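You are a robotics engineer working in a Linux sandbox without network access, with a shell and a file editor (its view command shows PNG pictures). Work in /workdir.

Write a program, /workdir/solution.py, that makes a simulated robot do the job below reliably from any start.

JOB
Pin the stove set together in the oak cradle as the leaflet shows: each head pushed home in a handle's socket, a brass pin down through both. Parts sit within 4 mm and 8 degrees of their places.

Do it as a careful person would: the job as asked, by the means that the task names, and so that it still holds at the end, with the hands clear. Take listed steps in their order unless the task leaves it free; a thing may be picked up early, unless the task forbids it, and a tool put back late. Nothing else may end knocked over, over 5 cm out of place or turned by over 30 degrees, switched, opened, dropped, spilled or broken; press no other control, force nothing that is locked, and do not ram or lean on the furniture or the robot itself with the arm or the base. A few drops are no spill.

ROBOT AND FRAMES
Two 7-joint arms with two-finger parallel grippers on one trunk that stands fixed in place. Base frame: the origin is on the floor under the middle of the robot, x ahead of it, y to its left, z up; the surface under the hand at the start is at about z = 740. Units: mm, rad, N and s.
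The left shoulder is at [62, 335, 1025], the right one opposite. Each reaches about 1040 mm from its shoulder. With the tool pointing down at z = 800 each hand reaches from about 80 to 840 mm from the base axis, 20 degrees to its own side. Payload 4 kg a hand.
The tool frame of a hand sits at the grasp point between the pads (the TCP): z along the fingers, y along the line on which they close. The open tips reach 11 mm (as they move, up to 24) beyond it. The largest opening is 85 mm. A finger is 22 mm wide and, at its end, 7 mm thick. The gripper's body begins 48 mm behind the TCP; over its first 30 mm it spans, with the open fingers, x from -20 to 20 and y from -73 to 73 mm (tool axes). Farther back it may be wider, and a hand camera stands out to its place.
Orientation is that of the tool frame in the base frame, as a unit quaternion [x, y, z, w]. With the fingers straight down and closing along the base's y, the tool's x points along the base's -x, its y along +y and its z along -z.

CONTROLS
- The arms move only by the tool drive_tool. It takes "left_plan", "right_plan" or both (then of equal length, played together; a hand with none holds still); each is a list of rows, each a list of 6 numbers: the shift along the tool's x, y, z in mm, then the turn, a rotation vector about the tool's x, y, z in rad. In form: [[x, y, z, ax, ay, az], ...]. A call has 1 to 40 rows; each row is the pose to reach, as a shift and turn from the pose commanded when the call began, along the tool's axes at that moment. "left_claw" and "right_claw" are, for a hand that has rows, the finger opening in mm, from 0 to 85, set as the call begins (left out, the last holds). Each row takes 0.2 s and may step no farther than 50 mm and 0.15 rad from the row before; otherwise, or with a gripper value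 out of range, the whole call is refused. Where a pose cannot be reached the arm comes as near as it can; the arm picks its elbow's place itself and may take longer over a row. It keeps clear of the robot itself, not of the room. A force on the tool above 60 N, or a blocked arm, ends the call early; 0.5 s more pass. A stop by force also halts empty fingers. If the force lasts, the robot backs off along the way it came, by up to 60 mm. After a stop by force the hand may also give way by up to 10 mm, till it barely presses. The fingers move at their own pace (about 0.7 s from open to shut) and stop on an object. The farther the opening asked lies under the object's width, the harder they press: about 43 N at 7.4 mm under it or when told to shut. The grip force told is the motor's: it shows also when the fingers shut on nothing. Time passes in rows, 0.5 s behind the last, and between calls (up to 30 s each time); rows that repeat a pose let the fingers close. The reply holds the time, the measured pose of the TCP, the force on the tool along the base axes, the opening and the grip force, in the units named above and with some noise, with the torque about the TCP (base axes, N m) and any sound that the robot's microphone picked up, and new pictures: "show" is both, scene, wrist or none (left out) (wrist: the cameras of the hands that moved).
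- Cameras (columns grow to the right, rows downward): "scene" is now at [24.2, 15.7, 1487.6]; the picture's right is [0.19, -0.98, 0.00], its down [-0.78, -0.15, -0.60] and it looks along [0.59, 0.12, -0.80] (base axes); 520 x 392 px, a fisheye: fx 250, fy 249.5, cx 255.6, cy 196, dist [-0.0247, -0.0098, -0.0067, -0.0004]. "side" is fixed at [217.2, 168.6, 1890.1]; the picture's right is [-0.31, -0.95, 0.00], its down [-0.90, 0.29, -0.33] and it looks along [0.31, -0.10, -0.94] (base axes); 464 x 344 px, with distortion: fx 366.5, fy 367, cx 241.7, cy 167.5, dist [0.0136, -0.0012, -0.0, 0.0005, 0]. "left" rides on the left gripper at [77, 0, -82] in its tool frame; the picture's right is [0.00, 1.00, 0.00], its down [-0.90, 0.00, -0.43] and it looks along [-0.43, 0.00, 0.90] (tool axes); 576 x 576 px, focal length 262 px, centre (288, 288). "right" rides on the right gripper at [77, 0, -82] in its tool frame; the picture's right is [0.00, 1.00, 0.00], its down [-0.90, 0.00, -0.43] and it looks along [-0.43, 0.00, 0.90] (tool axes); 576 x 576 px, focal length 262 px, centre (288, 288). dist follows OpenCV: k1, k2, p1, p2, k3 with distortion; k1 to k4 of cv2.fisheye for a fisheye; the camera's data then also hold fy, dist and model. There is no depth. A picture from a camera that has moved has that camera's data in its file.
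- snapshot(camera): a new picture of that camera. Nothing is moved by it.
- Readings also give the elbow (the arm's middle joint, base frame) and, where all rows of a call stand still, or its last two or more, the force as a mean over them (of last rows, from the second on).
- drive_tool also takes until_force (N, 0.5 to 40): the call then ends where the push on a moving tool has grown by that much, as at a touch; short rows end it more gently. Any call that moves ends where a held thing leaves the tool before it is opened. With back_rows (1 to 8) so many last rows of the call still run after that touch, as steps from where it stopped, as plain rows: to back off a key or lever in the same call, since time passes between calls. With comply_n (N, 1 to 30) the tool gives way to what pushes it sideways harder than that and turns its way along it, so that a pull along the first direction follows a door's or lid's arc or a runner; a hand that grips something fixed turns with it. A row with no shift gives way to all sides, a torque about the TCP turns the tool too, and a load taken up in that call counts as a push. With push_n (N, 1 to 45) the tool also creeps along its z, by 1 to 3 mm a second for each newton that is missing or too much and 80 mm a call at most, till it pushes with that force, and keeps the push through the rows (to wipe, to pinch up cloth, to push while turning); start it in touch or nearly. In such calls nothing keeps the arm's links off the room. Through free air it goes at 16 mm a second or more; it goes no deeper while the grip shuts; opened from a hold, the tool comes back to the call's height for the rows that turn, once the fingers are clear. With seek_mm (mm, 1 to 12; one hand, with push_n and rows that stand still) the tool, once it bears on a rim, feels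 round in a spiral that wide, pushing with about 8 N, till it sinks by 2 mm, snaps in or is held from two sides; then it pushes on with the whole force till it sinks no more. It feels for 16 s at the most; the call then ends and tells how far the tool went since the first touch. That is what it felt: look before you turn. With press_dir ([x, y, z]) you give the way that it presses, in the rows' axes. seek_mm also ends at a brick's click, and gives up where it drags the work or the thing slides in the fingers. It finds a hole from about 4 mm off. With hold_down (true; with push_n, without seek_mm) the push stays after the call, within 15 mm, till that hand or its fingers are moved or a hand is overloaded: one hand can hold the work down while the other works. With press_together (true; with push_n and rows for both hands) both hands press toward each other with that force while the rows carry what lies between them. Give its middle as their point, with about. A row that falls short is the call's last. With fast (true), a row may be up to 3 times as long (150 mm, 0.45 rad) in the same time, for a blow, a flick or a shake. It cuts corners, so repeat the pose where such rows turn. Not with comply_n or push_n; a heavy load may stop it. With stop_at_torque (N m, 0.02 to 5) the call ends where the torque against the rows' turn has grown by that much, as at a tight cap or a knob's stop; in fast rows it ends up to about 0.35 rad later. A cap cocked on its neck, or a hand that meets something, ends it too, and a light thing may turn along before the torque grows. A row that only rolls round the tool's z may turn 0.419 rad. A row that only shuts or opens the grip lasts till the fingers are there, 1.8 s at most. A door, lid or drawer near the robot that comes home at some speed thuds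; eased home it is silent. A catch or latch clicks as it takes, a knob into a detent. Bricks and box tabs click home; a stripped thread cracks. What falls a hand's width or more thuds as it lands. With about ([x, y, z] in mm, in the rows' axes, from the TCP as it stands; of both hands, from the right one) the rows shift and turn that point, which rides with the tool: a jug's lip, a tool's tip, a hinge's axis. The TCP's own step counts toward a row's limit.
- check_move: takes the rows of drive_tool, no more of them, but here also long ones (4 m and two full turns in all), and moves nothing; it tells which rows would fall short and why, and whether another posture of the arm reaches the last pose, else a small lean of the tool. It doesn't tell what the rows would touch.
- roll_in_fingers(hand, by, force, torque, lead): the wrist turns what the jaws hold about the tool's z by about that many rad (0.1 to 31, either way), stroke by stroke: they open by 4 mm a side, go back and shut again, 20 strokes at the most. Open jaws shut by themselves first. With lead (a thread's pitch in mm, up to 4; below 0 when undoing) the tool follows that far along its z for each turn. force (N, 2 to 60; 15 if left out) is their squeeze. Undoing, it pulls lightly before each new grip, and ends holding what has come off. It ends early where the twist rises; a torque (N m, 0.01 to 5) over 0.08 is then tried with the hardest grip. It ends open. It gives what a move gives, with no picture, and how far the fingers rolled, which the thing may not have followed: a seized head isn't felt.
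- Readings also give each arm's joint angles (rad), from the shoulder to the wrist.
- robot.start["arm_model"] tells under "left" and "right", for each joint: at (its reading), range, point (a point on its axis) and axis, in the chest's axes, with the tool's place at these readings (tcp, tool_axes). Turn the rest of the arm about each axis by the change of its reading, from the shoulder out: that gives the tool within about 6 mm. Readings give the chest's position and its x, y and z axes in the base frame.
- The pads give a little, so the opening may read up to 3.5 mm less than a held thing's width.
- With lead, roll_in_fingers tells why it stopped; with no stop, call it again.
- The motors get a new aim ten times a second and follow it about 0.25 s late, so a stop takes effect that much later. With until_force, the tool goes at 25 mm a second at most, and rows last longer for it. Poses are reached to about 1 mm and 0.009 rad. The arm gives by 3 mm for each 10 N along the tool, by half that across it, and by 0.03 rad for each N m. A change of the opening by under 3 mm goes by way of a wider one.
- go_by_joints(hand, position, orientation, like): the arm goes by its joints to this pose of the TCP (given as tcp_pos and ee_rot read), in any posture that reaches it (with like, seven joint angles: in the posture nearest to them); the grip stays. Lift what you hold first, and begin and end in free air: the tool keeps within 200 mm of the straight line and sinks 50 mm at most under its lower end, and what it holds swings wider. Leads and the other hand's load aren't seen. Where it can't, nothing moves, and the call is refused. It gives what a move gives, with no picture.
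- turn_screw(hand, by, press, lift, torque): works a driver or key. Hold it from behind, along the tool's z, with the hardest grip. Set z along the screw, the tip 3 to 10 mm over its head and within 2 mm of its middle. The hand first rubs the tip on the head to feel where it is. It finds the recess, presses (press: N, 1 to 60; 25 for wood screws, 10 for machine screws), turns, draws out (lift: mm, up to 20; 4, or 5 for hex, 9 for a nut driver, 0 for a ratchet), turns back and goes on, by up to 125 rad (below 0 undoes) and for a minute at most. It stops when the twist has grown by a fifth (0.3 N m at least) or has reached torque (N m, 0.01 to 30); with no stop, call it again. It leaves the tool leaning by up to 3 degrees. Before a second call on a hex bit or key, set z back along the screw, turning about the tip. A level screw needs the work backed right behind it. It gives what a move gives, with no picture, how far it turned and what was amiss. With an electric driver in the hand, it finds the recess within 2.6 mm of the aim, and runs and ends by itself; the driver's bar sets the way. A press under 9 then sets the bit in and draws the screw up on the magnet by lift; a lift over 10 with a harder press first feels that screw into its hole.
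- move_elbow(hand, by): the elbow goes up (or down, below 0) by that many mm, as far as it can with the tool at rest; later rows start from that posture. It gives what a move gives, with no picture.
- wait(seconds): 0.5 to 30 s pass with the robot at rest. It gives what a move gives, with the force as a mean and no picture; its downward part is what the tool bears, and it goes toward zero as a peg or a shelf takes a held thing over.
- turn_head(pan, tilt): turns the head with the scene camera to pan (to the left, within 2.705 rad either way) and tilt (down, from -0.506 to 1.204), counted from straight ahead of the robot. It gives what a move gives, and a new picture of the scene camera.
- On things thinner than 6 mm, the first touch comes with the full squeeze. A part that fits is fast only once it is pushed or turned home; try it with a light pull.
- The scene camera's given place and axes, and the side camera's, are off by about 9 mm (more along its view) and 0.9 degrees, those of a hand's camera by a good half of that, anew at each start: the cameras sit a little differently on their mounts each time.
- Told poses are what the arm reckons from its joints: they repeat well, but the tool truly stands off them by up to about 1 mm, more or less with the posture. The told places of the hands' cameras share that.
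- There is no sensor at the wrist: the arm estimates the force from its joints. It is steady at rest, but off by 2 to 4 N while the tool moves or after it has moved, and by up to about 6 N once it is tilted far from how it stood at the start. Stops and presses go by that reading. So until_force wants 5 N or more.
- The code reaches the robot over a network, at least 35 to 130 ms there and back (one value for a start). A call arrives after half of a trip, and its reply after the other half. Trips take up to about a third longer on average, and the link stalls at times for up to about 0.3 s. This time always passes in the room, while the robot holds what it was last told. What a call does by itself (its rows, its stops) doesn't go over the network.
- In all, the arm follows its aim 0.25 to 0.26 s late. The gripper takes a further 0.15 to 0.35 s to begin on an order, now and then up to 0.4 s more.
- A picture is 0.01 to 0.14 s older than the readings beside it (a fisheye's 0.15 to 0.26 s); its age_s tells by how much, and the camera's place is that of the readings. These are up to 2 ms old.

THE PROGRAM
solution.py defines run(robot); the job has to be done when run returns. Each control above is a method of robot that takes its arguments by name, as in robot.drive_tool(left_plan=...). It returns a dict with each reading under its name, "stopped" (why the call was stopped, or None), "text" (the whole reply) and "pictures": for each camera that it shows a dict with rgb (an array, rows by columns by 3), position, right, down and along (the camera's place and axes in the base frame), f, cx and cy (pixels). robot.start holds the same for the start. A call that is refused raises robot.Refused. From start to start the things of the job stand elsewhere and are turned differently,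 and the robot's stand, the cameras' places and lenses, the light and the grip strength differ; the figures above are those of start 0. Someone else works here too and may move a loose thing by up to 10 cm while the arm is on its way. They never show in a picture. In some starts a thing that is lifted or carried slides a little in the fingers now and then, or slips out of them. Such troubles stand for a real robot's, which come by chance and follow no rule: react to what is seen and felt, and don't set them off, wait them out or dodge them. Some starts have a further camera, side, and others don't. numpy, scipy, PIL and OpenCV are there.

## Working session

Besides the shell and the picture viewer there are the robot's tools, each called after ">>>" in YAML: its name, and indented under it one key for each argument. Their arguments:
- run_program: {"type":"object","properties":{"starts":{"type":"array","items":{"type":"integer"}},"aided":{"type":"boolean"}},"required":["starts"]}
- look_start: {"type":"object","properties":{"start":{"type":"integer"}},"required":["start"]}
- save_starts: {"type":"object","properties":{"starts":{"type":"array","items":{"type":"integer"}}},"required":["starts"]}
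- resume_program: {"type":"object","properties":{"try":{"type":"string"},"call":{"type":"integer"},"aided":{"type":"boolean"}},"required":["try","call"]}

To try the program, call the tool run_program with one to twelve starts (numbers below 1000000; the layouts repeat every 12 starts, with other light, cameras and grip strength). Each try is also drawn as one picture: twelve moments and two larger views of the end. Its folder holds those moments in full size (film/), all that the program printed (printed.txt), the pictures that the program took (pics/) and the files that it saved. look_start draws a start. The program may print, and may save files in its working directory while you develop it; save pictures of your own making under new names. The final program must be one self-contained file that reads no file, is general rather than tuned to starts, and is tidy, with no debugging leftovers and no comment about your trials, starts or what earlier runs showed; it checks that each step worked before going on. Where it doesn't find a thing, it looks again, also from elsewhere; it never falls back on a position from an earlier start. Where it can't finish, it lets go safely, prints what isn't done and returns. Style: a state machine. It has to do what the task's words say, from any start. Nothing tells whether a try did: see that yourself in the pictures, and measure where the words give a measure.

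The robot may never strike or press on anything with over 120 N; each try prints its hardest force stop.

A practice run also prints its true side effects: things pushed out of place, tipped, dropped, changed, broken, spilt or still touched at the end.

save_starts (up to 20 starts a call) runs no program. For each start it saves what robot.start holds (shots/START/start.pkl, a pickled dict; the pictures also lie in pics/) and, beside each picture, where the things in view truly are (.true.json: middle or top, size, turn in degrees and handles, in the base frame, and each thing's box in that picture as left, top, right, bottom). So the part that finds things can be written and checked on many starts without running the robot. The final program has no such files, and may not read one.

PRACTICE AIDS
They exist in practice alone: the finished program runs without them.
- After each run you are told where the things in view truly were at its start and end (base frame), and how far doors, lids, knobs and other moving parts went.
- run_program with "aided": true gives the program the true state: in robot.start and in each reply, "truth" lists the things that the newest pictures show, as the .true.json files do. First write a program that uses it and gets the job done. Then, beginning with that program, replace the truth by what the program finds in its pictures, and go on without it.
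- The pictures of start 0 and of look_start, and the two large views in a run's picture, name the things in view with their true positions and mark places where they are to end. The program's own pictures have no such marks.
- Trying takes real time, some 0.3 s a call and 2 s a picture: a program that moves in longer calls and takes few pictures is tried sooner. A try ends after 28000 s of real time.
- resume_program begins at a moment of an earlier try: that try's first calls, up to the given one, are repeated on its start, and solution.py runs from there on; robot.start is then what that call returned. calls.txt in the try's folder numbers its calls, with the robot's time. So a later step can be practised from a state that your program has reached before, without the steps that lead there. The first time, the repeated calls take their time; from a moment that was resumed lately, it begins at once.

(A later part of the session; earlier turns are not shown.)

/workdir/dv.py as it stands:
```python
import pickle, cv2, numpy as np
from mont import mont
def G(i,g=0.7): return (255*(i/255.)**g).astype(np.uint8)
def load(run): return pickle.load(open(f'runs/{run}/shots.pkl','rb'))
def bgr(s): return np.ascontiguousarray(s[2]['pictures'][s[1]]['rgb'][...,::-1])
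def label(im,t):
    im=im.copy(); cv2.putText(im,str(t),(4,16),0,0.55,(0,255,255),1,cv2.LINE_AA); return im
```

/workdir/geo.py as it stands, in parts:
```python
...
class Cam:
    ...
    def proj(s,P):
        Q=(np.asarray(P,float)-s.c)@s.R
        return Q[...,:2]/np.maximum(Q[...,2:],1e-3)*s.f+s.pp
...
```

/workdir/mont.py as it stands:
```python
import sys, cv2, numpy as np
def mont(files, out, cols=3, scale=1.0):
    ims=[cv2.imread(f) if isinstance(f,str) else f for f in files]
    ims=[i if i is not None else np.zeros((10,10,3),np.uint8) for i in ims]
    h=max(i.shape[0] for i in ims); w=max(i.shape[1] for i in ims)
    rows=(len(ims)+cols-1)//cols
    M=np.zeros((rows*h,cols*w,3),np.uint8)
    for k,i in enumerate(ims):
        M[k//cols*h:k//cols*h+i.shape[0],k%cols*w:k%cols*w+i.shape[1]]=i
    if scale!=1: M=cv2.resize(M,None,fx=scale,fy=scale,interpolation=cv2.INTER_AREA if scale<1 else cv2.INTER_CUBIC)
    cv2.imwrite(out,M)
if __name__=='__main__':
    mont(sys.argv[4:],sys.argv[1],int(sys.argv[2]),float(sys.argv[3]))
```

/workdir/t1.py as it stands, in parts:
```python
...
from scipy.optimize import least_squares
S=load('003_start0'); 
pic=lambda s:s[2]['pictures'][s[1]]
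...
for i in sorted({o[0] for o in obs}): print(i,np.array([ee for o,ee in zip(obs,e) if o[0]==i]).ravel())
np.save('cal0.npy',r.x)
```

```bash
cd /workdir; cat > t2.py <<'E'
from dv import *; from geo import *
from scipy.ndimage import map_coordinates, maximum_filter
S=load('003_start0'); S2=load('002_start0'); cal=np.load('cal0.npy')
pic=lambda s:s[2]['pictures'][s[1]]
cams=[Cam(pic(s),cal[:7] if s[1]=='left' else cal[7:14]) for s in S[7:18]+S[35:42]+S2[9:15]]
for c in cams:
    g=np.log(cv2.GaussianBlur(c.rgb.astype(np.float32),(0,0),0.6)+12)
    c.gx=cv2.Sobel(g,cv2.CV_32F,1,0)/8; c.gy=cv2.Sobel(g,cv2.CV_32F,0,1)/8
def section(axis,span,A,Z):
    AA,ZZ=np.meshgrid(A,Z); tot=np.zeros(AA.shape); cnt=np.zeros(AA.shape)
    for c in cams:
        uvs=[c.proj(np.stack([np.full_like(AA,t),AA,ZZ] if axis==0 else [AA,np.full_like(AA,t),ZZ],-1)).astype(np.float32) for t in np.linspace(*span,7)]
        d=uvs[-1]-uvs[0]; d/=np.linalg.norm(d,axis=-1,keepdims=True)+1e-6
        acc=0; ok=True
        for uv in uvs:
            acc=acc+cv2.remap(c.gx,uv,None,1)*d[...,1:]-cv2.remap(c.gy,uv,None,1)*d[...,:1]
            ok=ok&(uv[...,0]>2)&(uv[...,0]<573)&(uv[...,1]>2)&(uv[...,1]<335)
        v=np.linalg.norm(acc/7,axis=-1); tot+=np.tanh(v/0.05)*ok; cnt+=ok
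    return tot/(cnt+2)
def show(M,A,Z,title,thr=0.3):
    pk=np.argwhere((M==maximum_filter(M,9))&(M>thr))
    print(title,' '.join('(%.1f,%.1f:%.2f)'%(A[j],Z[i],M[i,j]) for i,j in sorted(pk,key=lambda p:p[1])))
    im=cv2.applyColorMap((np.clip(M/0.7,0,1)**1.5*255).astype(np.uint8),cv2.COLORMAP_INFERNO)
    for j,a in enumerate(A):
        if abs(a%20)<1e-6: cv2.line(im,(j,0),(j,6),(255,255,255)); cv2.putText(im,'%d'%a,(j-12,18),0,0.4,(255,255,255))
    for i,z in enumerate(Z):
        if abs(z%10)<1e-6: cv2.putText(im,'-%d'%z,(0,i+4),0,0.4,(255,255,255))
    cv2.putText(im,title,(60,40),0,0.5,(0,255,0)); return im
if __name__=='__main__':
    Z=np.arange(825,735,-0.25); ims=[]
    A=np.arange(-145,255,0.25)
    for x in (555,640,742): ims.append(show(section(0,(x-7,x+7),A,Z),A,Z,'x=%d'%x,0.4))
    cv2.imwrite('v/a.png',np.vstack(ims))
E
python3 t2.py; grep -h '"f"' shots/*/pics/000_left.json | sed 's/.*"f"/f/' | sort | uniq -c
```

```text
x=555 (-136.8,741.0:0.46) (-134.8,756.2:0.46) (-134.5,738.8:0.50) (-131.5,751.0:0.63) (-131.2,735.2:0.61) (-130.5,755.2:0.63) (-128.8,759.8:0.58) (-128.8,745.2:0.41) (-128.5,762.0:0.60) (-128.0,764.5:0.57) (-128.0,738.0:0.62) (-127.0,771.5:0.58) (-126.8,747.2:0.41) (-126.2,753.2:0.51) (-125.2,761.5:0.48) (-125.2,758.2:0.52) (-123.8,763.0:0.51) (-123.5,780.0:0.82) (-123.5,765.5:0.49) (-121.8,757.2:0.41) (-121.5,786.2:0.69) (-121.5,738.0:0.59) (-121.0,769.2:0.43) (-120.5,763.2:0.41) (-120.5,745.5:0.67) (-120.0,753.2:0.49) (-120.0,739.0:0.59) (-119.5,772.2:0.41) (-119.2,747.0:0.66) (-118.8,758.5:0.54) (-118.8,740.8:0.59) (-118.5,760.5:0.54) (-118.2,762.0:0.54) (-117.5,765.8:0.48) (-117.2,800.8:0.41) (-117.2,786.5:0.50) (-117.0,760.2:0.54) (-116.8,770.8:0.54) (-116.8,749.5:0.69) (-116.5,772.5:0.55) (-116.2,805.5:0.45) (-115.5,755.2:0.61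) (-115.2,746.5:0.54) (-115.0,769.0:0.53) (-115.0,763.8:0.57) (-114.2,776.0:0.62) (-114.0,779.0:0.63) (-113.5,782.0:0.62) (-113.5,752.5:0.64) (-113.2,766.5:0.58) (-113.2,755.2:0.63) (-113.0,768.0:0.59) (-112.8,771.0:0.55) (-112.2,786.8:0.65) (-112.2,777.2:0.64) (-112.0,779.5:0.61) (-112.0,750.5:0.56) (-111.5,790.5:0.73) (-111.2,792.2:0.75) (-110.5,785.2:0.58) (-110.0,756.2:0.60) (-109.2,759.0:0.59) (-109.0,787.8:0.53) (-107.5,796.2:0.74) (-107.5,780.5:0.48) (-107.5,770.0:0.42) (-107.5,760.8:0.59) (-107.2,808.5:0.48) (-107.2,783.0:0.45) (-107.2,738.0:0.42) (-107.0,735.2:0.44) (-106.0,802.2:0.58) (-105.8,782.2:0.45) (-104.5,753.2:0.45) (-103.8,824.0:0.46) (-103.8,814.8:0.65) (-103.8,810.8:0.64) (-103.2,817.0:0.69) (-102.5,744.2:0.46) (-102.2,766.8:0.71) (-102.2,763.2:0.70) (-102.2,756.5:0.44) (-101.2,751.5:0.42) (-101.2,735.2:0.60) (-100.8,753.2:0.43) (-100.8,748.5:0.46) (-100.0,740.8:0.57) (-99.8,777.0:0.63) (-99.0,767.2:0.77) (-99.0,744.2:0.53) (-98.8,822.5:0.49) (-97.5,824.5:0.47) (-96.5,741.2:0.71) (-96.0,780.0:0.62) (-96.0,773.2:0.72) (-95.2,825.0:0.42) (-95.0,794.0:0.78) (-94.8,808.0:0.54) (-94.5,796.2:0.77) (-94.2,817.2:0.49) (-94.2,782.2:0.61) (-93.8,751.5:0.60) (-93.8,749.0:0.61) (-93.2,757.8:0.57) (-92.8,761.0:0.56) (-92.0,822.5:0.58) (-92.0,765.0:0.61) (-91.8,774.8:0.85) (-91.8,745.8:0.78) (-91.2,757.8:0.55) (-91.0,814.2:0.65) (-90.5,817.8:0.53) (-90.5,780.5:0.86) (-90.0,776.2:0.84) (-89.8,786.8:0.72) (-89.8,771.2:0.54) (-89.8,742.5:0.74) (-89.2,748.5:0.87) (-88.8,778.0:0.86) (-88.5,816.8:0.56) (-88.5,791.5:0.67) (-87.8,803.0:0.65) (-87.8,794.5:0.62) (-87.8,781.0:0.87) (-87.5,783.8:0.87) (-87.2,753.5:0.89) (-86.8,789.8:0.78) (-86.8,785.2:0.87) (-86.2,799.5:0.60) (-85.8,769.2:0.61) (-85.5,766.5:0.65) (-85.2,782.8:0.80) (-84.8,825.0:0.43) (-84.8,805.8:0.68) (-84.8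,775.2:0.58) (-84.8,773.0:0.60) (-84.5,820.5:0.52) (-84.0,785.2:0.81) (-83.5,797.5:0.60) (-83.2,821.8:0.51) (-83.2,811.0:0.62) (-83.2,794.0:0.62) (-82.8,815.2:0.57) (-82.2,809.0:0.64) (-81.5,823.5:0.56) (-80.2,793.8:0.74) (-79.8,800.2:0.59) (-79.8,775.8:0.48) (-79.5,819.2:0.54) (-79.5,799.0:0.59) (-79.0,825.0:0.57) (-78.8,781.8:0.42) (-77.5,810.0:0.54) (-77.2,803.5:0.54) (-76.8,815.5:0.55) (-76.5,795.5:0.60) (-74.2,817.2:0.49) (-71.0,800.8:0.47) (-70.5,804.5:0.50) (-69.2,807.5:0.43) (-67.8,805.5:0.44) (-65.8,812.0:0.41) (-64.5,814.0:0.40) (-63.8,811.5:0.40) (-58.8,822.2:0.41) (-57.5,824.5:0.43) (-22.0,824.0:0.40) (-20.8,792.2:0.40) (-20.0,795.2:0.43) (-17.2,794.2:0.43) (-16.8,801.0:0.46) (-16.8,796.0:0.43) (-14.8,792.8:0.41) (-13.8,804.0:0.44) (-13.8,802.5:0.43) (-11.8,798.5:0.41) (-11.0,795.0:0.41) (-10.8,821.2:0.44) (-9.0,801.8:0.43) (-7.0,804.5:0.41) (-6.8,805.8:0.41) (-5.8,802.5:0.41) (-5.0,813.0:0.42) (-3.0,792.2:0.42) (-2.8,817.2:0.40) (-2.8,794.2:0.43) (-2.5,824.2:0.42) (-1.2,820.5:0.44) (-0.5,794.0:0.44) (-0.2,799.0:0.44) (45.8,813.8:0.41) (47.5,808.0:0.45) (49.8,820.8:0.41) (50.0,822.8:0.41) (50.5,813.5:0.41) (52.0,810.2:0.43) (52.8,823.0:0.43) (53.0,808.0:0.42) (54.0,803.8:0.49) (54.0,797.2:0.44) (54.5,813.8:0.44) (54.5,794.8:0.42) (54.8,802.0:0.47) (55.5,820.0:0.45) (56.0,817.0:0.46) (56.0,815.0:0.48) (56.2,803.8:0.41) (56.2,788.2:0.42) (56.5,798.0:0.48) (57.0,822.5:0.46) (58.0,808.0:0.47) (58.2,811.2:0.46) (58.2,792.8:0.41) (58.5,819.5:0.46) (58.5,787.0:0.43) (59.0,799.8:0.50) (59.0,780.0:0.44) (59.2,769.0:0.44) (59.5,808.0:0.45) (59.5,798.2:0.49) (59.5,773.8:0.41) (59.8,815.0:0.49) (59.8,767.5:0.44) (60.2,811.2:0.49) (60.5,824.8:0.47) (60.5,817.0:0.50) (60.5,802.2:0.48) (61.0,814.0:0.49) (61.0,763.8:0.47) (61.2,792.8:0.51) (61.5,821.0:0.53) (62.0,771.2:0.47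) (62.8,805.5:0.55) (62.8,802.2:0.48) (62.8,800.0:0.49) (62.8,791.0:0.50) (63.0,818.0:0.51) (63.0,813.8:0.51) (63.0,784.2:0.57) (63.0,780.2:0.56) (63.2,786.5:0.56) (64.8,818.2:0.50) (64.8,807.8:0.49) (64.8,789.0:0.53) (64.8,785.2:0.55) (65.0,797.8:0.48) (65.0,768.8:0.58) (65.0,767.5:0.58) (65.2,815.0:0.50) (65.5,794.2:0.49) (65.5,764.8:0.59) (65.5,751.8:0.55) (65.5,738.0:0.44) (65.8,812.0:0.55) (65.8,809.5:0.50) (65.8,801.0:0.47) (66.0,799.2:0.48) (66.5,789.2:0.49) (66.5,781.2:0.59) (66.5,778.8:0.62) (66.8,735.2:0.45) (67.0,804.0:0.51) (67.5,811.2:0.54) (67.5,794.5:0.54) (68.0,822.5:0.58) (68.0,808.8:0.54) (68.0,796.2:0.54) (68.0,778.0:0.61) (68.5,757.8:0.82) (68.8,800.8:0.54) (68.8,791.5:0.50) (69.0,754.2:0.79) (70.0,824.8:0.52) (70.0,769.2:0.84) (71.0,778.2:0.62) (71.0,751.2:0.72) (71.5,816.5:0.59) (71.8,763.5:0.62) (72.0,794.0:0.57) (72.2,820.0:0.63) (72.2,748.8:0.73) (72.8,806.0:0.65) (73.0,813.2:0.56) (73.2,789.2:0.64) (73.2,774.8:0.52) (73.5,777.0:0.52) (73.5,759.5:0.59) (74.0,783.8:0.51) (74.2,824.5:0.52) (74.5,792.2:0.62) (74.8,763.5:0.58) (75.0,801.5:0.70) (75.0,797.8:0.64) (75.2,791.0:0.63) (75.8,774.8:0.51) (75.8,756.8:0.60) (75.8,741.2:0.71) (76.0,770.0:0.56) (76.0,738.0:0.72) (76.2,823.2:0.60) (76.5,743.8:0.71) (76.5,736.0:0.72) (76.8,824.5:0.59) (77.0,752.8:0.62) (77.5,814.2:0.68) (77.5,750.2:0.64) (77.5,739.8:0.73) (77.8,815.8:0.70) (77.8,799.8:0.53) (78.0,821.5:0.60) (78.0,803.2:0.52) (78.0,784.2:0.63) (78.0,735.5:0.75) (78.2,825.0:0.58) (78.2,810.8:0.61) (78.2,778.2:0.60) (78.2,737.0:0.74) (78.8,823.8:0.57) (79.2,782.8:0.64) (79.2,747.0:0.75) (79.2,742.2:0.74) (79.5,750.8:0.66) (80.2,804.2:0.63) (80.5,808.8:0.57) (80.8,801.8:0.62) (81.2,811.0:0.55) (81.5,813.5:0.57) (81.5,798.5:0.64) (81.8,819.2:0.50) (81.8,770.2:0.91) (81.8,740.5:0.72) (82.0,743.5:0.73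) (82.2,825.0:0.50) (82.2,751.0:0.68) (82.5,800.2:0.62) (82.5,784.0:0.64) (82.5,780.0:0.67) (82.5,756.0:0.74) (82.8,785.5:0.65) (83.5,793.0:0.72) (83.5,765.5:0.81) (83.8,800.2:0.63) (83.8,759.5:0.71) (84.0,807.0:0.62) (84.2,790.0:0.74) (84.5,801.5:0.64) (84.8,805.5:0.63) (85.0,780.0:0.65) (85.0,737.5:0.74) (85.2,811.5:0.60) (85.2,786.0:0.72) (85.5,798.8:0.65) (85.5,788.0:0.74) (85.5,752.8:0.72) (85.8,761.5:0.75) (86.0,815.5:0.53) (86.0,801.8:0.65) (86.2,824.0:0.57) (86.2,771.5:0.63) (86.8,804.2:0.61) (87.0,767.5:0.63) (87.2,769.2:0.62) (87.5,791.2:0.62) (87.5,744.2:0.60) (87.8,796.8:0.62) (87.8,783.5:0.77) (88.0,811.8:0.58) (88.0,793.0:0.62) (88.5,823.5:0.51) (88.8,773.8:0.60) (89.0,795.5:0.62) (89.2,787.2:0.68) (89.2,768.8:0.58) (89.5,809.0:0.57) (89.8,776.8:0.62) (89.8,766.2:0.57) (90.0,820.8:0.55) (90.0,805.8:0.64) (90.0,785.5:0.67) (90.5,823.5:0.57) (90.8,752.8:0.40) (91.0,735.2:0.48) (92.5,794.2:0.56) (92.5,791.8:0.58) (92.5,776.8:0.70) (92.8,813.5:0.50) (92.8,780.5:0.68) (93.0,809.0:0.56) (93.2,820.8:0.51) (93.5,760.0:0.71) (94.0,802.5:0.52) (94.0,798.5:0.55) (94.2,762.2:0.70) (95.0,794.5:0.57) (95.2,806.2:0.53) (95.5,819.0:0.54) (95.5,757.2:0.79) (95.5,755.2:0.79) (96.0,788.5:0.62) (96.0,786.5:0.65) (96.0,751.2:0.78) (96.2,782.2:0.64) (96.2,770.8:0.90) (96.5,781.0:0.64) (96.5,763.2:0.76) (96.8,804.2:0.55) (96.8,802.5:0.58) (96.8,737.0:0.64) (97.0,748.5:0.76) (97.2,790.8:0.63) (97.2,744.2:0.72) (98.2,796.0:0.52) (98.8,787.8:0.55) (98.8,778.0:0.47) (99.0,739.0:0.66) (99.2,791.2:0.57) (99.2,763.0:0.61) (99.5,781.0:0.46) (100.2,811.8:0.42) (100.2,783.0:0.47) (100.2,772.0:0.42) (100.8,736.2:0.62) (101.2,741.8:0.65) (101.5,785.0:0.51) (101.8,815.0:0.42) (102.2,803.5:0.44) (102.5,799.8:0.41) (102.5,788.5:0.45) (103.2,751.5:0.50) (103.2,735.2:0.55) (103.8,748.8:0.50) (104.0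,823.2:0.43) (104.2,819.0:0.43) (104.5,814.0:0.45) (104.5,809.0:0.40) (104.8,794.8:0.42) (104.8,760.5:0.40) (105.2,781.5:0.41) (105.5,744.5:0.52) (105.8,800.5:0.44) (105.8,753.8:0.46) (106.5,786.5:0.48) (106.8,792.8:0.40) (106.8,736.5:0.61) (107.5,782.5:0.47) (108.0,790.2:0.41) (108.0,784.5:0.46) (108.0,769.5:0.88) (108.8,753.0:0.59) (109.2,761.0:0.65) (109.2,759.0:0.65) (109.2,746.5:0.65) (109.2,743.8:0.64) (109.2,739.8:0.62) (109.5,786.5:0.43) (109.5,742.0:0.63) (109.5,737.5:0.61) (109.5,735.8:0.61) (110.2,774.5:0.50) (110.2,765.5:0.67) (110.8,782.5:0.50) (110.8,779.8:0.52) (110.8,753.0:0.57) (111.0,777.0:0.52) (111.2,750.5:0.57) (111.8,743.8:0.61) (111.8,742.5:0.61) (112.0,771.2:0.46) (112.0,769.2:0.46) (112.0,760.2:0.59) (112.8,757.2:0.57) (113.0,774.8:0.45) (113.2,735.8:0.58) (141.8,825.0:0.41) (142.8,823.0:0.40) (143.8,821.5:0.40) (145.5,819.0:0.42) (147.5,807.2:0.43) (148.0,816.0:0.48) (148.8,824.8:0.51) (150.2,823.0:0.49) (150.5,807.5:0.43) (150.8,811.5:0.49) (152.0,823.2:0.52) (152.5,802.2:0.46) (152.8,804.0:0.44) (153.2,819.5:0.54) (153.2,817.2:0.54) (153.5,809.5:0.49) (154.2,824.0:0.42) (154.2,808.0:0.49) (155.2,799.8:0.42) (157.2,809.0:0.47) (157.2,803.5:0.50) (157.2,795.0:0.42) (157.5,817.8:0.50) (157.5,813.0:0.52) (157.5,799.2:0.43) (157.5,796.8:0.43) (157.8,816.0:0.52) (158.2,793.5:0.43) (158.8,809.0:0.47) (159.5,799.8:0.44) (160.2,795.8:0.47) (160.5,812.5:0.52) (160.8,792.8:0.44) (161.2,817.5:0.41) (161.5,809.0:0.48) (161.5,805.0:0.47) (163.2,790.0:0.46) (164.2,786.5:0.47) (164.2,784.5:0.47) (164.8,810.5:0.45) (165.5,804.8:0.54) (166.0,824.8:0.45) (166.5,822.8:0.45) (166.8,820.8:0.44) (166.8,811.8:0.44) (167.0,805.2:0.53) (168.0,772.5:0.43) (168.8,790.5:0.48) (169.0,783.2:0.50) (169.5,807.8:0.49) (169.5,799.2:0.65) (169.8,797.2:0.65) (170.0,819.8:0.51) (170.0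,788.2:0.48) (170.2,785.0:0.50) (170.5,812.5:0.43) (170.5,779.0:0.53) (170.5,775.8:0.54) (170.8,810.8:0.43) (170.8,774.0:0.54) (172.0,817.0:0.48) (173.0,822.2:0.41) (173.5,797.8:0.75) (173.8,783.0:0.63) (174.8,781.0:0.63) (175.0,820.2:0.42) (175.0,813.8:0.53) (175.5,811.5:0.51) (176.2,791.2:0.82) (176.5,807.8:0.50) (177.2,771.8:0.70) (177.8,802.5:0.52) (177.8,784.5:0.80) (178.0,789.5:0.79) (178.0,776.5:0.67) (178.2,769.5:0.70) (179.0,809.0:0.40) (179.5,787.5:0.80) (181.0,764.5:0.77) (181.5,788.0:0.76) (181.8,747.0:0.57) (182.5,786.2:0.76) (182.8,756.0:0.87) (183.0,754.5:0.88) (183.8,779.8:0.87) (183.8,779.5:0.87) (184.0,779.0:0.87) (184.0,778.8:0.87) (184.0,778.5:0.87) (184.0,768.0:0.65) (184.2,752.8:0.88) (184.5,750.5:0.88) (184.8,766.2:0.66) (186.2,781.0:0.55) (187.5,747.0:0.85) (188.2,766.2:0.63) (188.2,736.5:0.68) (189.2,760.5:0.68) (191.5,747.8:0.64) (192.5,765.8:0.64) (193.5,741.2:0.74) (194.2,758.2:0.53) (194.2,753.2:0.52) (194.5,738.0:0.75) (195.5,755.5:0.53) (197.0,757.2:0.54) (197.0,753.8:0.53) (198.8,741.5:0.59) (199.2,749.8:0.55) (202.5,735.2:0.52) (202.8,804.8:0.43) (203.0,755.0:0.40) (204.0,749.5:0.43) (204.8,752.8:0.41) (205.0,740.2:0.44) (205.2,750.2:0.43) (205.5,801.5:0.45) (206.2,746.2:0.43) (207.0,740.5:0.43) (208.5,749.0:0.43) (209.8,739.2:0.45) (210.5,747.0:0.41) (210.5,737.0:0.46) (213.8,739.8:0.41) (216.2,788.0:0.59) (227.8,775.2:0.79) (240.0,761.2:0.45) (242.2,749.5:0.47) (246.5,741.5:0.43) (249.8,735.2:0.46)
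x=640 (-145.0,814.2:0.48) (-144.5,805.8:0.45) (-143.5,810.2:0.46) (-142.8,812.0:0.47) (-141.2,815.8:0.45) (-141.0,743.8:0.40) (-138.8,815.2:0.42) (-135.5,736.5:0.63) (-133.0,743.2:0.51) (-132.5,747.2:0.51) (-131.2,771.2:0.49) (-130.5,755.2:0.63) (-128.0,737.2:0.54) (-127.8,768.5:0.67) (-127.8,749.8:0.40) (-127.0,743.5:0.47) (-126.0,746.0:0.46) (-124.8,807.0:0.41) (-124.2,762.0:0.54) (-123.8,739.5:0.49) (-123.0,781.0:0.85) (-122.8,743.5:0.47) (-122.0,737.8:0.47) (-120.8,745.8:0.47) (-120.5,743.2:0.45) (-120.2,752.2:0.46) (-119.5,755.2:0.46) (-119.2,775.5:0.47) (-119.0,780.2:0.47) (-118.5,748.0:0.45) (-118.0,785.8:0.69) (-117.8,799.0:0.43) (-117.8,768.8:0.57) (-117.8,762.5:0.41) (-117.2,792.2:0.48) (-116.8,770.8:0.60) (-116.8,739.0:0.41) (-116.5,735.2:0.44) (-116.2,749.2:0.47) (-115.5,757.0:0.48) (-115.2,808.8:0.46) (-115.2,759.0:0.49) (-115.0,745.0:0.48) (-114.0,799.8:0.48) (-113.8,813.5:0.44) (-113.8,747.5:0.47) (-113.5,781.2:0.59) (-113.2,774.2:0.62) (-113.0,759.2:0.47) (-112.8,786.5:0.62) (-112.2,811.5:0.41) (-112.2,756.0:0.47) (-112.2,754.5:0.48) (-112.0,801.8:0.47) (-112.0,763.2:0.53) (-111.5,804.2:0.48) (-111.5,792.5:0.79) (-111.2,783.5:0.57) (-111.2,751.0:0.48) (-110.8,756.0:0.47) (-110.5,758.2:0.46) (-110.2,799.2:0.43) (-109.0,753.8:0.44) (-109.0,735.8:0.44) (-108.5,791.8:0.56) (-108.2,795.8:0.76) (-107.8,806.0:0.56) (-107.5,808.8:0.54) (-107.5,768.5:0.56) (-107.0,780.8:0.52) (-107.0,739.8:0.45) (-106.2,816.0:0.45) (-106.2,762.0:0.51) (-106.0,742.8:0.42) (-105.8,808.0:0.52) (-105.8,764.5:0.49) (-104.8,811.5:0.56) (-104.8,736.8:0.52) (-104.2,771.8:0.54) (-103.8,816.2:0.56) (-103.8,814.2:0.55) (-103.8,745.2:0.45) (-103.5,738.2:0.52) (-103.0,760.8:0.54) (-102.8,819.2:0.54) (-102.0,764.8:0.53) (-101.2,773.8:0.49) (-101.0,802.5:0.46) (-100.8,795.8:0.40) (-100.8,749.5:0.45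) (-100.0,735.2:0.61) (-99.2,764.8:0.54) (-99.0,823.2:0.46) (-98.8,758.8:0.41) (-98.5,772.5:0.67) (-98.5,766.0:0.54) (-98.5,761.2:0.41) (-96.5,781.5:0.53) (-95.8,769.0:0.56) (-95.2,756.5:0.40) (-95.0,774.5:0.65) (-94.8,810.8:0.48) (-94.2,795.5:0.68) (-94.2,742.5:0.76) (-94.0,784.0:0.47) (-93.5,782.0:0.50) (-93.2,761.0:0.47) (-93.0,807.8:0.41) (-92.8,803.5:0.49) (-92.2,813.2:0.50) (-92.2,766.2:0.49) (-92.0,764.0:0.46) (-91.5,755.5:0.50) (-91.0,805.2:0.47) (-91.0,779.5:0.83) (-91.0,741.0:0.66) (-89.2,800.8:0.53) (-88.5,816.8:0.49) (-88.5,779.8:0.90) (-88.5,752.5:0.87) (-88.2,784.2:0.87) (-87.5,803.0:0.53) (-87.2,810.5:0.51) (-86.5,761.5:0.64) (-86.2,818.0:0.51) (-86.2,769.0:0.55) (-86.0,783.5:0.85) (-85.5,786.5:0.85) (-85.0,805.8:0.55) (-83.8,812.5:0.52) (-83.5,821.5:0.54) (-83.5,818.2:0.55) (-83.5,796.2:0.60) (-83.2,807.8:0.55) (-82.8,815.2:0.56) (-82.5,823.8:0.54) (-82.2,760.0:0.70) (-81.5,768.2:0.49) (-81.2,825.0:0.53) (-79.5,795.2:0.61) (-79.5,791.5:0.64) (-79.0,818.8:0.52) (-79.0,777.2:0.42) (-78.8,813.8:0.57) (-78.5,803.8:0.54) (-76.8,814.8:0.60) (-76.8,810.2:0.50) (-76.0,798.0:0.52) (-74.0,818.8:0.63) (-73.8,797.2:0.53) (-72.0,810.2:0.42) (-72.0,793.2:0.40) (-71.5,811.8:0.43) (-71.2,800.8:0.54) (-70.5,806.0:0.52) (-69.0,823.5:0.45) (-69.0,807.2:0.51) (-66.0,812.0:0.50) (-65.0,782.8:0.43) (-63.8,810.8:0.45) (-63.2,812.8:0.46) (-62.5,815.8:0.47) (-62.0,814.2:0.47) (-57.2,820.0:0.41) (41.5,822.5:0.42) (45.5,823.5:0.44) (48.2,825.0:0.42) (49.2,806.2:0.42) (49.5,823.2:0.43) (49.8,816.8:0.41) (49.8,812.0:0.41) (50.0,820.5:0.42) (50.2,808.0:0.43) (51.0,822.2:0.44) (51.0,813.5:0.41) (51.2,810.5:0.42) (51.8,803.0:0.43) (52.0,820.2:0.42) (52.8,817.0:0.42) (53.0,806.5:0.42) (53.8,788.8:0.43) (54.5,793.2:0.48) (55.8,802.0:0.45) (55.8,795.8:0.47) (55.8,781.5:0.43) (56.5,822.5:0.40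) (56.5,817.0:0.41) (56.5,813.5:0.44) (56.8,788.2:0.47) (57.5,807.8:0.42) (58.2,798.0:0.43) (58.5,787.0:0.49) (59.2,803.0:0.42) (60.0,800.8:0.42) (60.2,807.0:0.46) (60.8,819.2:0.41) (61.0,792.5:0.53) (61.0,790.0:0.51) (61.2,771.5:0.52) (61.5,818.0:0.40) (62.2,807.0:0.43) (62.2,799.8:0.45) (63.8,805.0:0.45) (63.8,764.5:0.61) (65.0,818.2:0.47) (65.0,798.8:0.43) (65.0,767.8:0.63) (65.0,760.2:0.65) (65.5,788.0:0.47) (65.5,773.0:0.67) (65.8,795.0:0.46) (66.0,778.8:0.64) (66.0,774.8:0.67) (66.0,739.0:0.41) (66.2,810.8:0.43) (66.5,792.5:0.47) (66.8,748.5:0.51) (67.5,818.0:0.41) (67.5,796.8:0.43) (67.5,789.8:0.46) (68.0,823.5:0.44) (68.0,763.0:0.70) (68.0,759.0:0.71) (68.5,807.0:0.44) (68.5,801.2:0.43) (68.8,813.8:0.47) (68.8,810.0:0.48) (68.8,804.8:0.42) (68.8,742.2:0.51) (69.2,819.8:0.46) (69.2,789.8:0.42) (69.8,754.8:0.68) (70.2,762.0:0.61) (70.5,770.5:0.80) (71.2,799.8:0.44) (71.5,817.0:0.45) (71.5,812.8:0.46) (71.5,810.0:0.46) (71.5,789.2:0.46) (71.5,748.2:0.66) (71.8,805.8:0.43) (72.0,823.5:0.44) (72.0,820.2:0.49) (72.5,742.8:0.64) (72.8,782.2:0.45) (73.0,758.8:0.50) (73.5,804.8:0.49) (73.5,791.5:0.55) (73.5,745.8:0.66) (73.8,788.8:0.56) (75.0,799.0:0.54) (75.0,743.5:0.65) (75.2,797.8:0.54) (75.2,738.8:0.68) (75.5,807.0:0.55) (76.5,794.2:0.56) (76.8,820.0:0.58) (76.8,815.8:0.54) (76.8,735.8:0.70) (77.0,823.8:0.55) (77.5,813.5:0.55) (77.8,803.2:0.59) (77.8,785.2:0.51) (78.5,808.8:0.56) (78.5,738.2:0.70) (79.2,735.2:0.71) (79.5,805.8:0.54) (79.5,740.8:0.70) (80.2,745.0:0.70) (80.2,739.0:0.70) (80.5,821.0:0.51) (80.8,802.8:0.60) (81.0,817.2:0.51) (81.5,747.2:0.68) (81.5,741.8:0.70) (81.8,819.8:0.52) (81.8,771.0:0.92) (81.8,757.2:0.66) (82.0,755.0:0.66) (82.5,825.0:0.52) (82.5,750.8:0.68) (82.5,745.2:0.69) (82.8,782.8:0.73) (83.0,795.5:0.73) (84.0,764.8:0.82) (84.0,756.2:0.65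) (84.2,775.5:0.76) (84.5,805.8:0.71) (84.5,802.8:0.74) (84.8,797.2:0.71) (84.8,786.0:0.73) (84.8,774.2:0.77) (85.0,819.5:0.67) (85.0,812.0:0.69) (85.0,778.5:0.76) (85.2,788.5:0.75) (85.2,737.5:0.72) (86.0,815.8:0.64) (86.0,749.5:0.58) (86.8,767.2:0.73) (86.8,746.0:0.58) (87.0,785.0:0.77) (87.0,777.2:0.78) (87.0,768.8:0.73) (87.2,822.5:0.64) (87.2,812.0:0.64) (87.2,782.0:0.79) (87.2,780.2:0.79) (87.8,799.0:0.62) (88.5,817.5:0.63) (88.8,801.8:0.60) (88.8,737.2:0.52) (89.0,797.2:0.62) (89.8,820.5:0.60) (90.2,809.5:0.56) (90.2,753.8:0.56) (90.5,735.2:0.55) (91.2,779.2:0.65) (91.2,776.8:0.66) (91.5,771.5:0.63) (91.5,739.8:0.46) (91.8,808.2:0.56) (92.0,793.0:0.59) (92.8,780.8:0.66) (92.8,777.0:0.69) (93.5,800.5:0.52) (93.8,812.8:0.44) (94.5,794.0:0.53) (94.5,778.5:0.66) (95.0,808.0:0.46) (95.2,788.5:0.57) (95.5,796.8:0.56) (95.5,755.8:0.82) (95.8,798.8:0.57) (95.8,794.0:0.52) (95.8,748.0:0.75) (96.0,803.5:0.48) (96.0,770.5:0.92) (96.2,814.8:0.53) (96.8,823.0:0.49) (96.8,735.8:0.65) (98.0,809.5:0.46) (99.0,820.8:0.43) (99.0,796.8:0.46) (99.5,817.2:0.46) (99.5,739.5:0.68) (99.8,806.2:0.44) (100.0,801.2:0.44) (100.0,743.5:0.70) (100.5,811.2:0.48) (100.5,746.2:0.65) (100.5,736.2:0.67) (101.0,807.0:0.45) (101.5,814.5:0.47) (101.8,805.2:0.45) (102.2,760.8:0.53) (102.8,815.8:0.48) (102.8,810.5:0.47) (103.0,814.5:0.48) (103.0,799.5:0.42) (103.0,752.5:0.57) (103.5,822.8:0.49) (104.8,818.0:0.43) (104.8,803.8:0.44) (104.8,771.0:0.55) (105.0,820.2:0.47) (105.2,798.0:0.45) (105.2,790.2:0.44) (105.5,814.5:0.46) (105.5,811.2:0.46) (105.5,753.8:0.66) (105.5,739.5:0.69) (105.8,795.2:0.46) (106.0,800.8:0.44) (106.0,785.5:0.43) (106.2,808.8:0.45) (106.5,750.8:0.67) (107.2,778.0:0.50) (107.5,766.5:0.76) (107.8,789.0:0.41) (107.8,735.8:0.71) (108.0,764.0:0.75) (108.2,782.5:0.47) (108.8,743.0:0.69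) (109.0,761.8:0.75) (109.0,748.2:0.70) (109.8,777.8:0.49) (111.5,741.8:0.65) (111.8,738.5:0.63) (112.2,745.8:0.62) (112.5,736.0:0.62) (113.0,771.2:0.42) (113.5,754.5:0.55) (139.5,820.0:0.41) (143.2,825.0:0.48) (145.5,821.0:0.50) (147.8,817.8:0.47) (148.2,816.5:0.47) (150.2,823.2:0.49) (150.5,799.8:0.42) (151.0,811.0:0.48) (151.8,818.8:0.45) (152.5,809.8:0.48) (153.5,816.5:0.45) (154.2,807.5:0.47) (154.8,818.0:0.45) (154.8,799.2:0.41) (156.0,819.2:0.44) (156.0,814.5:0.42) (156.0,791.0:0.41) (156.2,811.8:0.41) (157.0,810.5:0.41) (157.0,802.2:0.53) (158.5,815.5:0.48) (158.8,793.2:0.42) (159.2,784.2:0.45) (161.5,797.5:0.58) (162.0,806.5:0.57) (162.2,790.2:0.49) (162.2,781.2:0.43) (163.2,794.5:0.54) (163.5,777.5:0.42) (163.8,784.5:0.51) (165.0,809.0:0.48) (165.5,780.8:0.51) (165.8,798.0:0.56) (165.8,782.2:0.51) (166.5,807.0:0.48) (166.5,768.8:0.42) (167.5,822.8:0.47) (167.5,791.2:0.55) (167.8,779.8:0.52) (168.2,814.5:0.51) (169.5,769.2:0.46) (169.8,765.2:0.44) (170.2,822.8:0.43) (170.2,815.2:0.54) (170.2,778.8:0.52) (170.5,762.5:0.44) (171.0,820.5:0.43) (171.5,808.5:0.50) (171.5,773.0:0.52) (172.2,805.2:0.50) (172.2,765.2:0.48) (172.5,815.5:0.46) (173.0,777.2:0.52) (174.2,772.2:0.55) (174.5,811.2:0.45) (174.5,787.0:0.78) (174.8,795.2:0.52) (175.2,805.2:0.47) (175.5,767.8:0.60) (176.0,799.8:0.41) (176.2,772.5:0.54) (176.8,797.8:0.45) (177.2,784.0:0.77) (177.5,779.5:0.79) (178.2,824.8:0.46) (178.8,795.8:0.44) (179.0,779.0:0.79) (180.2,805.2:0.43) (181.0,822.0:0.42) (181.2,745.0:0.48) (182.0,764.2:0.57) (182.5,735.2:0.42) (182.8,756.8:0.84) (183.8,818.5:0.48) (184.0,773.0:0.89) (184.0,772.8:0.89) (184.2,772.5:0.89) (184.2,772.2:0.89) (184.2,772.0:0.89) (184.5,752.0:0.90) (187.0,745.8:0.84) (187.2,774.2:0.43) (188.0,772.8:0.45) (189.2,756.5:0.53) (189.8,747.0:0.76) (190.5,745.2:0.76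) (191.5,809.5:0.52) (192.0,741.2:0.76) (196.0,744.5:0.47) (196.2,789.2:0.41) (196.8,803.8:0.51) (197.5,750.8:0.55) (197.8,787.8:0.40) (198.2,747.8:0.56) (200.0,782.8:0.49) (201.2,778.2:0.44) (201.5,735.5:0.43) (201.8,817.8:0.41) (201.8,738.2:0.43) (203.0,773.8:0.47) (204.2,815.8:0.42) (204.8,742.5:0.49) (205.0,780.0:0.49) (206.2,735.2:0.41) (206.5,792.0:0.43) (207.2,773.5:0.57) (208.0,790.2:0.43) (208.5,736.2:0.45) (209.8,803.5:0.49) (210.0,787.8:0.44) (210.0,774.8:0.42) (211.8,762.0:0.45) (213.2,759.8:0.47) (215.5,791.0:0.51) (216.0,755.8:0.45) (216.5,761.2:0.43) (218.5,786.8:0.51) (219.8,778.8:0.78) (220.0,752.2:0.40) (221.5,776.2:0.78) (223.5,771.2:0.78) (226.2,767.2:0.77) (227.5,770.0:0.84) (231.5,761.8:0.83) (234.5,748.2:0.55) (237.5,745.5:0.58) (237.8,752.8:0.66) (242.0,736.5:0.59) (243.5,748.2:0.47) (248.2,795.0:0.42) (250.5,741.8:0.46) (252.2,791.8:0.47) (254.0,737.5:0.46) (254.2,789.8:0.47) (254.8,781.2:0.40)
< truncated 2529 characters >.5,755.2:0.65) (-91.0,745.8:0.79) (-90.8,802.8:0.63) (-90.5,771.8:0.63) (-90.0,782.2:0.88) (-89.5,751.0:0.83) (-89.2,787.8:0.74) (-88.8,779.5:0.88) (-88.2,785.2:0.85) (-88.0,747.5:0.76) (-87.5,754.8:0.88) (-86.8,804.0:0.58) (-86.2,768.8:0.59) (-86.2,763.5:0.72) (-86.0,805.8:0.58) (-86.0,783.2:0.83) (-85.8,785.0:0.83) (-85.5,744.0:0.57) (-85.2,776.2:0.45) (-84.5,803.8:0.48) (-84.0,807.2:0.50) (-81.8,810.0:0.52) (-81.8,749.5:0.44) (-81.5,761.8:0.63) (-81.2,802.8:0.44) (-80.2,772.0:0.53) (-79.2,794.8:0.52) (-79.0,804.0:0.47) (-78.5,813.0:0.42) (-78.2,805.8:0.47) (-78.2,779.2:0.50) (-77.5,774.8:0.47) (-76.8,793.2:0.54) (-75.5,808.5:0.41) (-74.8,779.5:0.48) (-74.5,782.5:0.44) (-73.5,816.0:0.40) (-73.0,804.0:0.53) (-72.5,805.2:0.53) (-71.0,803.5:0.53) (-68.0,805.2:0.45) (-60.0,816.2:0.41) (-43.5,737.2:0.64) (-43.2,735.2:0.65) (-40.2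,741.5:0.54) (-39.8,738.0:0.60) (-39.5,735.5:0.63) (-34.8,736.0:0.61) (-31.8,743.8:0.41) (-30.5,736.2:0.57) (-28.8,735.2:0.54) (-26.5,735.2:0.53) (-26.2,737.0:0.50) (-22.2,735.2:0.52) (-18.8,735.2:0.52) (-18.2,742.8:0.40) (-16.8,739.8:0.45) (-15.2,736.8:0.53) (-12.8,735.2:0.55) (-12.0,737.5:0.56) (-8.2,735.2:0.55) (-4.2,735.8:0.53) (-2.5,739.5:0.50) (-2.5,735.5:0.55) (-0.5,737.5:0.55) (1.0,735.2:0.64) (2.0,737.0:0.63) (2.5,738.5:0.62) (4.0,735.2:0.59) (5.2,736.5:0.57) (7.5,735.2:0.61) (12.8,736.5:0.60) (14.8,735.2:0.66) (15.8,737.5:0.60) (16.5,739.2:0.58) (17.0,735.2:0.58) (17.2,736.5:0.58) (20.0,735.2:0.44) (55.0,806.0:0.43) (55.2,809.8:0.42) (57.8,765.2:0.42) (58.5,778.5:0.51) (58.8,786.2:0.56) (59.0,806.2:0.49) (59.2,823.8:0.43) (59.5,820.8:0.44) (59.8,770.5:0.51) (60.0,793.8:0.42) (60.0,772.5:0.52) (60.2,811.0:0.49) (60.2,799.8:0.47) (60.2,780.8:0.51) (60.5,813.2:0.47) (61.2,818.0:0.50) (61.2,816.5:0.50) (61.2,806.2:0.49) (61.2,738.8:0.44) (61.5,791.0:0.43) (61.5,785.2:0.56) (61.8,735.2:0.44) (62.5,806.0:0.49) (63.5,785.2:0.53) (65.2,814.8:0.42) (65.5,766.2:0.70) (65.8,808.8:0.45) (65.8,803.8:0.42) (65.8,778.2:0.63) (66.0,811.5:0.44) (66.0,770.0:0.70) (66.2,795.0:0.52) (66.2,785.0:0.53) (66.2,738.5:0.61) (66.5,791.5:0.54) (66.5,742.2:0.61) (66.8,790.2:0.55) (67.5,811.2:0.45) (67.5,795.5:0.53) (67.5,788.0:0.54) (67.5,785.0:0.53) (68.0,760.8:0.76) (68.0,758.5:0.78) (68.0,754.8:0.81) (68.0,752.8:0.81) (68.2,789.2:0.55) (69.2,766.2:0.77) (70.0,803.2:0.56) (70.0,777.2:0.55) (70.2,797.2:0.60) (71.2,784.8:0.60) (71.8,796.0:0.60) (71.8,792.0:0.62) (71.8,751.5:0.61) (72.0,747.8:0.62) (72.0,746.5:0.62) (72.2,798.5:0.61) (72.2,758.0:0.58) (72.5,818.0:0.60) (72.5,813.5:0.59) (72.5,805.8:0.65) (72.5,802.5:0.64) (72.8,804.5:0.66) (72.8,789.0:0.63) (73.0,811.0:0.64) (73.0,790.2:0.62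) (74.0,791.8:0.63) (74.5,795.8:0.64) (74.5,760.0:0.59) (74.5,743.2:0.66) (75.0,810.0:0.61) (75.0,745.5:0.66) (75.2,806.0:0.60) (75.5,814.8:0.53) (75.5,754.5:0.60) (75.5,751.0:0.62) (75.8,813.0:0.56) (76.2,787.8:0.62) (76.2,758.0:0.60) (76.8,735.2:0.70) (77.2,799.2:0.54) (77.2,785.5:0.63) (79.8,740.5:0.77) (80.8,805.8:0.72) (81.0,787.5:0.73) (81.0,738.2:0.78) (81.2,777.5:0.85) (81.5,771.2:0.89) (81.8,747.2:0.83) (82.0,796.0:0.67) (82.2,805.8:0.74) (82.2,802.2:0.74) (82.2,788.5:0.73) (82.2,763.8:0.87) (82.5,782.8:0.77) (82.5,753.5:0.79) (82.5,742.0:0.79) (82.8,766.2:0.87) (82.8,761.5:0.88) (83.0,818.8:0.52) (83.5,824.5:0.47) (84.0,782.8:0.75) (84.0,735.5:0.72) (84.5,779.0:0.73) (85.0,784.2:0.75) (85.8,816.2:0.53) (85.8,806.2:0.63) (85.8,801.2:0.64) (85.8,782.0:0.74) (86.5,785.0:0.75) (87.0,797.0:0.65) (87.5,746.2:0.61) (87.8,812.2:0.56) (88.2,806.5:0.64) (88.2,801.2:0.61) (88.2,773.5:0.61) (88.2,772.2:0.61) (88.5,797.8:0.62) (89.8,810.0:0.58) (89.8,740.2:0.54) (90.0,802.5:0.59) (90.0,793.2:0.65) (90.0,788.2:0.61) (90.2,785.8:0.57) (90.2,736.0:0.54) (90.8,779.0:0.66) (90.8,775.2:0.67) (92.8,814.5:0.51) (93.0,809.0:0.60) (93.0,787.8:0.67) (93.0,785.0:0.64) (93.2,793.2:0.65) (93.2,790.5:0.67) (93.5,735.2:0.62) (93.8,737.0:0.61) (94.2,795.8:0.65) (94.2,757.5:0.78) (94.2,754.5:0.77) (94.5,803.5:0.51) (94.5,752.2:0.76) (94.8,787.0:0.67) (94.8,785.0:0.67) (94.8,781.2:0.66) (95.8,770.0:0.86) (96.0,762.2:0.80) (96.5,753.0:0.79) (96.8,797.8:0.62) (96.8,749.0:0.80) (97.0,806.0:0.47) (97.0,758.0:0.78) (97.5,795.2:0.63) (97.5,736.5:0.72) (99.5,811.5:0.40) (99.8,744.8:0.66) (99.8,741.8:0.67) (100.0,792.2:0.50) (100.8,805.8:0.46) (100.8,802.5:0.46) (102.0,749.8:0.65) (102.2,751.5:0.64) (103.2,805.8:0.47) (103.2,758.8:0.57) (103.8,756.8:0.57) (104.0,772.0:0.47) (104.8,805.8:0.49) (105.0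,801.5:0.52) (105.0,795.2:0.50) (105.0,748.5:0.55) (105.2,790.5:0.49) (106.8,780.0:0.59) (107.0,789.5:0.45) (107.2,764.5:0.66) (108.0,741.2:0.70) (108.0,735.2:0.71) (108.2,770.5:0.69) (108.2,767.5:0.69) (108.5,757.0:0.77) (108.8,784.2:0.48) (109.0,795.5:0.41) (109.0,755.2:0.77) (109.2,764.8:0.70) (109.2,750.8:0.77) (109.2,739.0:0.69) (109.5,735.2:0.70) (110.5,789.5:0.47) (110.8,783.0:0.48) (111.0,777.5:0.51) (111.2,737.0:0.75) (111.5,774.0:0.49) (112.0,755.2:0.63) (112.2,749.2:0.67) (112.5,745.8:0.73) (112.5,742.5:0.74) (112.8,735.2:0.79) (114.5,778.8:0.47) (114.8,762.0:0.53) (115.0,766.0:0.51) (115.0,759.2:0.55) (115.2,757.2:0.55) (115.8,771.0:0.42) (119.0,741.2:0.48) (119.8,735.2:0.51) (120.2,758.5:0.40) (124.5,741.2:0.46) (128.5,735.2:0.40) (131.8,738.5:0.40) (131.8,735.2:0.41) (158.2,786.8:0.45) (160.2,824.8:0.43) (160.2,785.8:0.46) (161.0,806.0:0.47) (161.2,811.2:0.49) (161.5,825.0:0.42) (161.5,823.8:0.42) (161.5,804.5:0.46) (162.5,818.8:0.48) (163.0,788.5:0.56) (164.0,810.8:0.51) (164.2,818.2:0.48) (164.5,825.0:0.40) (165.0,802.5:0.50) (165.2,806.0:0.49) (165.5,798.5:0.44) (165.8,779.5:0.53) (166.2,774.0:0.49) (167.0,791.2:0.48) (167.0,784.8:0.59) (168.0,798.8:0.52) (168.2,807.5:0.48) (168.8,815.8:0.49) (169.0,787.5:0.60) (169.2,802.8:0.41) (169.5,813.2:0.51) (170.2,762.5:0.47) (170.8,807.0:0.46) (171.2,813.5:0.49) (171.2,749.0:0.50) (172.0,778.2:0.68) (172.2,811.0:0.50) (173.0,763.2:0.52) (173.2,774.8:0.67) (174.0,810.5:0.50) (174.0,760.8:0.53) (174.5,808.8:0.51) (174.5,801.2:0.52) (174.5,758.0:0.53) (174.8,782.5:0.76) (175.0,807.5:0.52) (175.5,754.5:0.50) (176.0,797.8:0.51) (176.2,783.2:0.79) (177.5,785.5:0.78) (177.5,779.8:0.80) (178.2,774.8:0.85) (178.2,747.0:0.54) (179.2,795.2:0.52) (179.2,783.2:0.78) (179.8,788.0:0.67) (180.2,763.5:0.81) (181.8,766.2:0.83) (182.0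,760.5:0.82) (183.2,773.0:0.88) (183.2,772.8:0.88) (183.2,772.5:0.88) (183.5,772.8:0.88) (183.5,772.5:0.88) (183.5,772.2:0.88) (183.8,772.5:0.88) (183.8,772.2:0.88) (183.8,772.0:0.88) (184.0,772.2:0.88) (184.0,772.0:0.88) (184.0,771.8:0.88) (184.2,772.0:0.88) (184.2,771.8:0.88) (184.2,771.5:0.88) (184.2,752.8:0.89) (184.2,752.5:0.89) (184.2,752.2:0.89) (185.8,785.8:0.42) (186.0,762.2:0.85) (186.5,806.8:0.42) (188.0,748.0:0.88) (189.2,789.8:0.50) (189.8,754.5:0.77) (190.5,751.0:0.78) (190.8,745.8:0.81) (191.0,738.2:0.76) (191.5,796.8:0.52) (192.0,787.2:0.51) (192.8,740.5:0.78) (193.0,793.5:0.54) (193.8,735.8:0.75) (195.5,746.2:0.72) (196.0,780.8:0.59) (196.0,754.0:0.61) (196.8,786.0:0.55) (197.8,825.0:0.41) (198.2,798.5:0.41) (199.8,823.2:0.42) (199.8,791.8:0.43) (200.0,740.0:0.62) (200.2,738.5:0.63) (200.5,797.5:0.41) (200.8,789.8:0.43) (201.2,772.5:0.65) (202.0,818.5:0.41) (202.0,794.5:0.41) (202.2,813.5:0.41) (203.2,816.8:0.41) (203.8,815.2:0.41) (203.8,745.0:0.55) (204.5,737.5:0.61) (204.8,813.5:0.45) (204.8,758.2:0.50) (204.8,749.0:0.49) (205.5,787.5:0.44) (206.0,741.0:0.61) (206.2,763.0:0.55) (207.0,775.5:0.66) (207.8,759.0:0.54) (208.8,751.5:0.51) (209.0,807.2:0.44) (209.0,736.2:0.64) (210.5,756.5:0.53) (210.8,749.0:0.50) (211.5,763.8:0.44) (211.8,771.5:0.66) (211.8,742.8:0.46) (213.2,767.8:0.63) (213.2,746.8:0.52) (214.8,794.8:0.56) (215.8,792.5:0.57) (216.0,735.2:0.55) (216.2,794.2:0.56) (216.2,738.5:0.53) (217.0,792.5:0.57) (217.5,753.5:0.59) (218.2,760.8:0.55) (219.2,749.2:0.57) (220.0,786.2:0.56) (220.5,785.0:0.55) (221.0,736.5:0.51) (222.8,772.2:0.79) (224.5,753.2:0.49) (226.0,735.8:0.60) (226.5,752.8:0.49) (228.0,769.2:0.85) (230.8,763.0:0.81) (232.5,752.0:0.59) (235.2,737.2:0.50) (239.0,740.2:0.75) (244.0,746.5:0.46) (250.0,740.2:0.40)
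      1 f: 262.2, "cx": 288.0, "cy": 288.0, "age_s": 0.019}
      1 f: 262.2, "cx": 288.0, "cy": 288.0, "age_s": 0.031}
      1 f: 262.2, "cx": 288.0, "cy": 288.0, "age_s": 0.032}
      1 f: 262.2, "cx": 288.0, "cy": 288.0, "age_s": 0.034}
      1 f: 262.2, "cx": 288.0, "cy": 288.0, "age_s": 0.037}
      1 f: 262.2, "cx": 288.0, "cy": 288.0, "age_s": 0.041}
      1 f: 262.2, "cx": 288.0, "cy": 288.0, "age_s": 0.042}
      1 f: 262.2, "cx": 288.0, "cy": 288.0, "age_s": 0.076}
      1 f: 262.2, "cx": 288.0, "cy": 288.0, "age_s": 0.077}
      1 f: 262.2, "cx": 288.0, "cy": 288.0, "age_s": 0.09}
      1 f: 262.2, "cx": 288.0, "cy": 288.0, "age_s": 0.105}
      1 f: 262.2, "cx": 288.0, "cy": 288.0, "age_s": 0.114}
```

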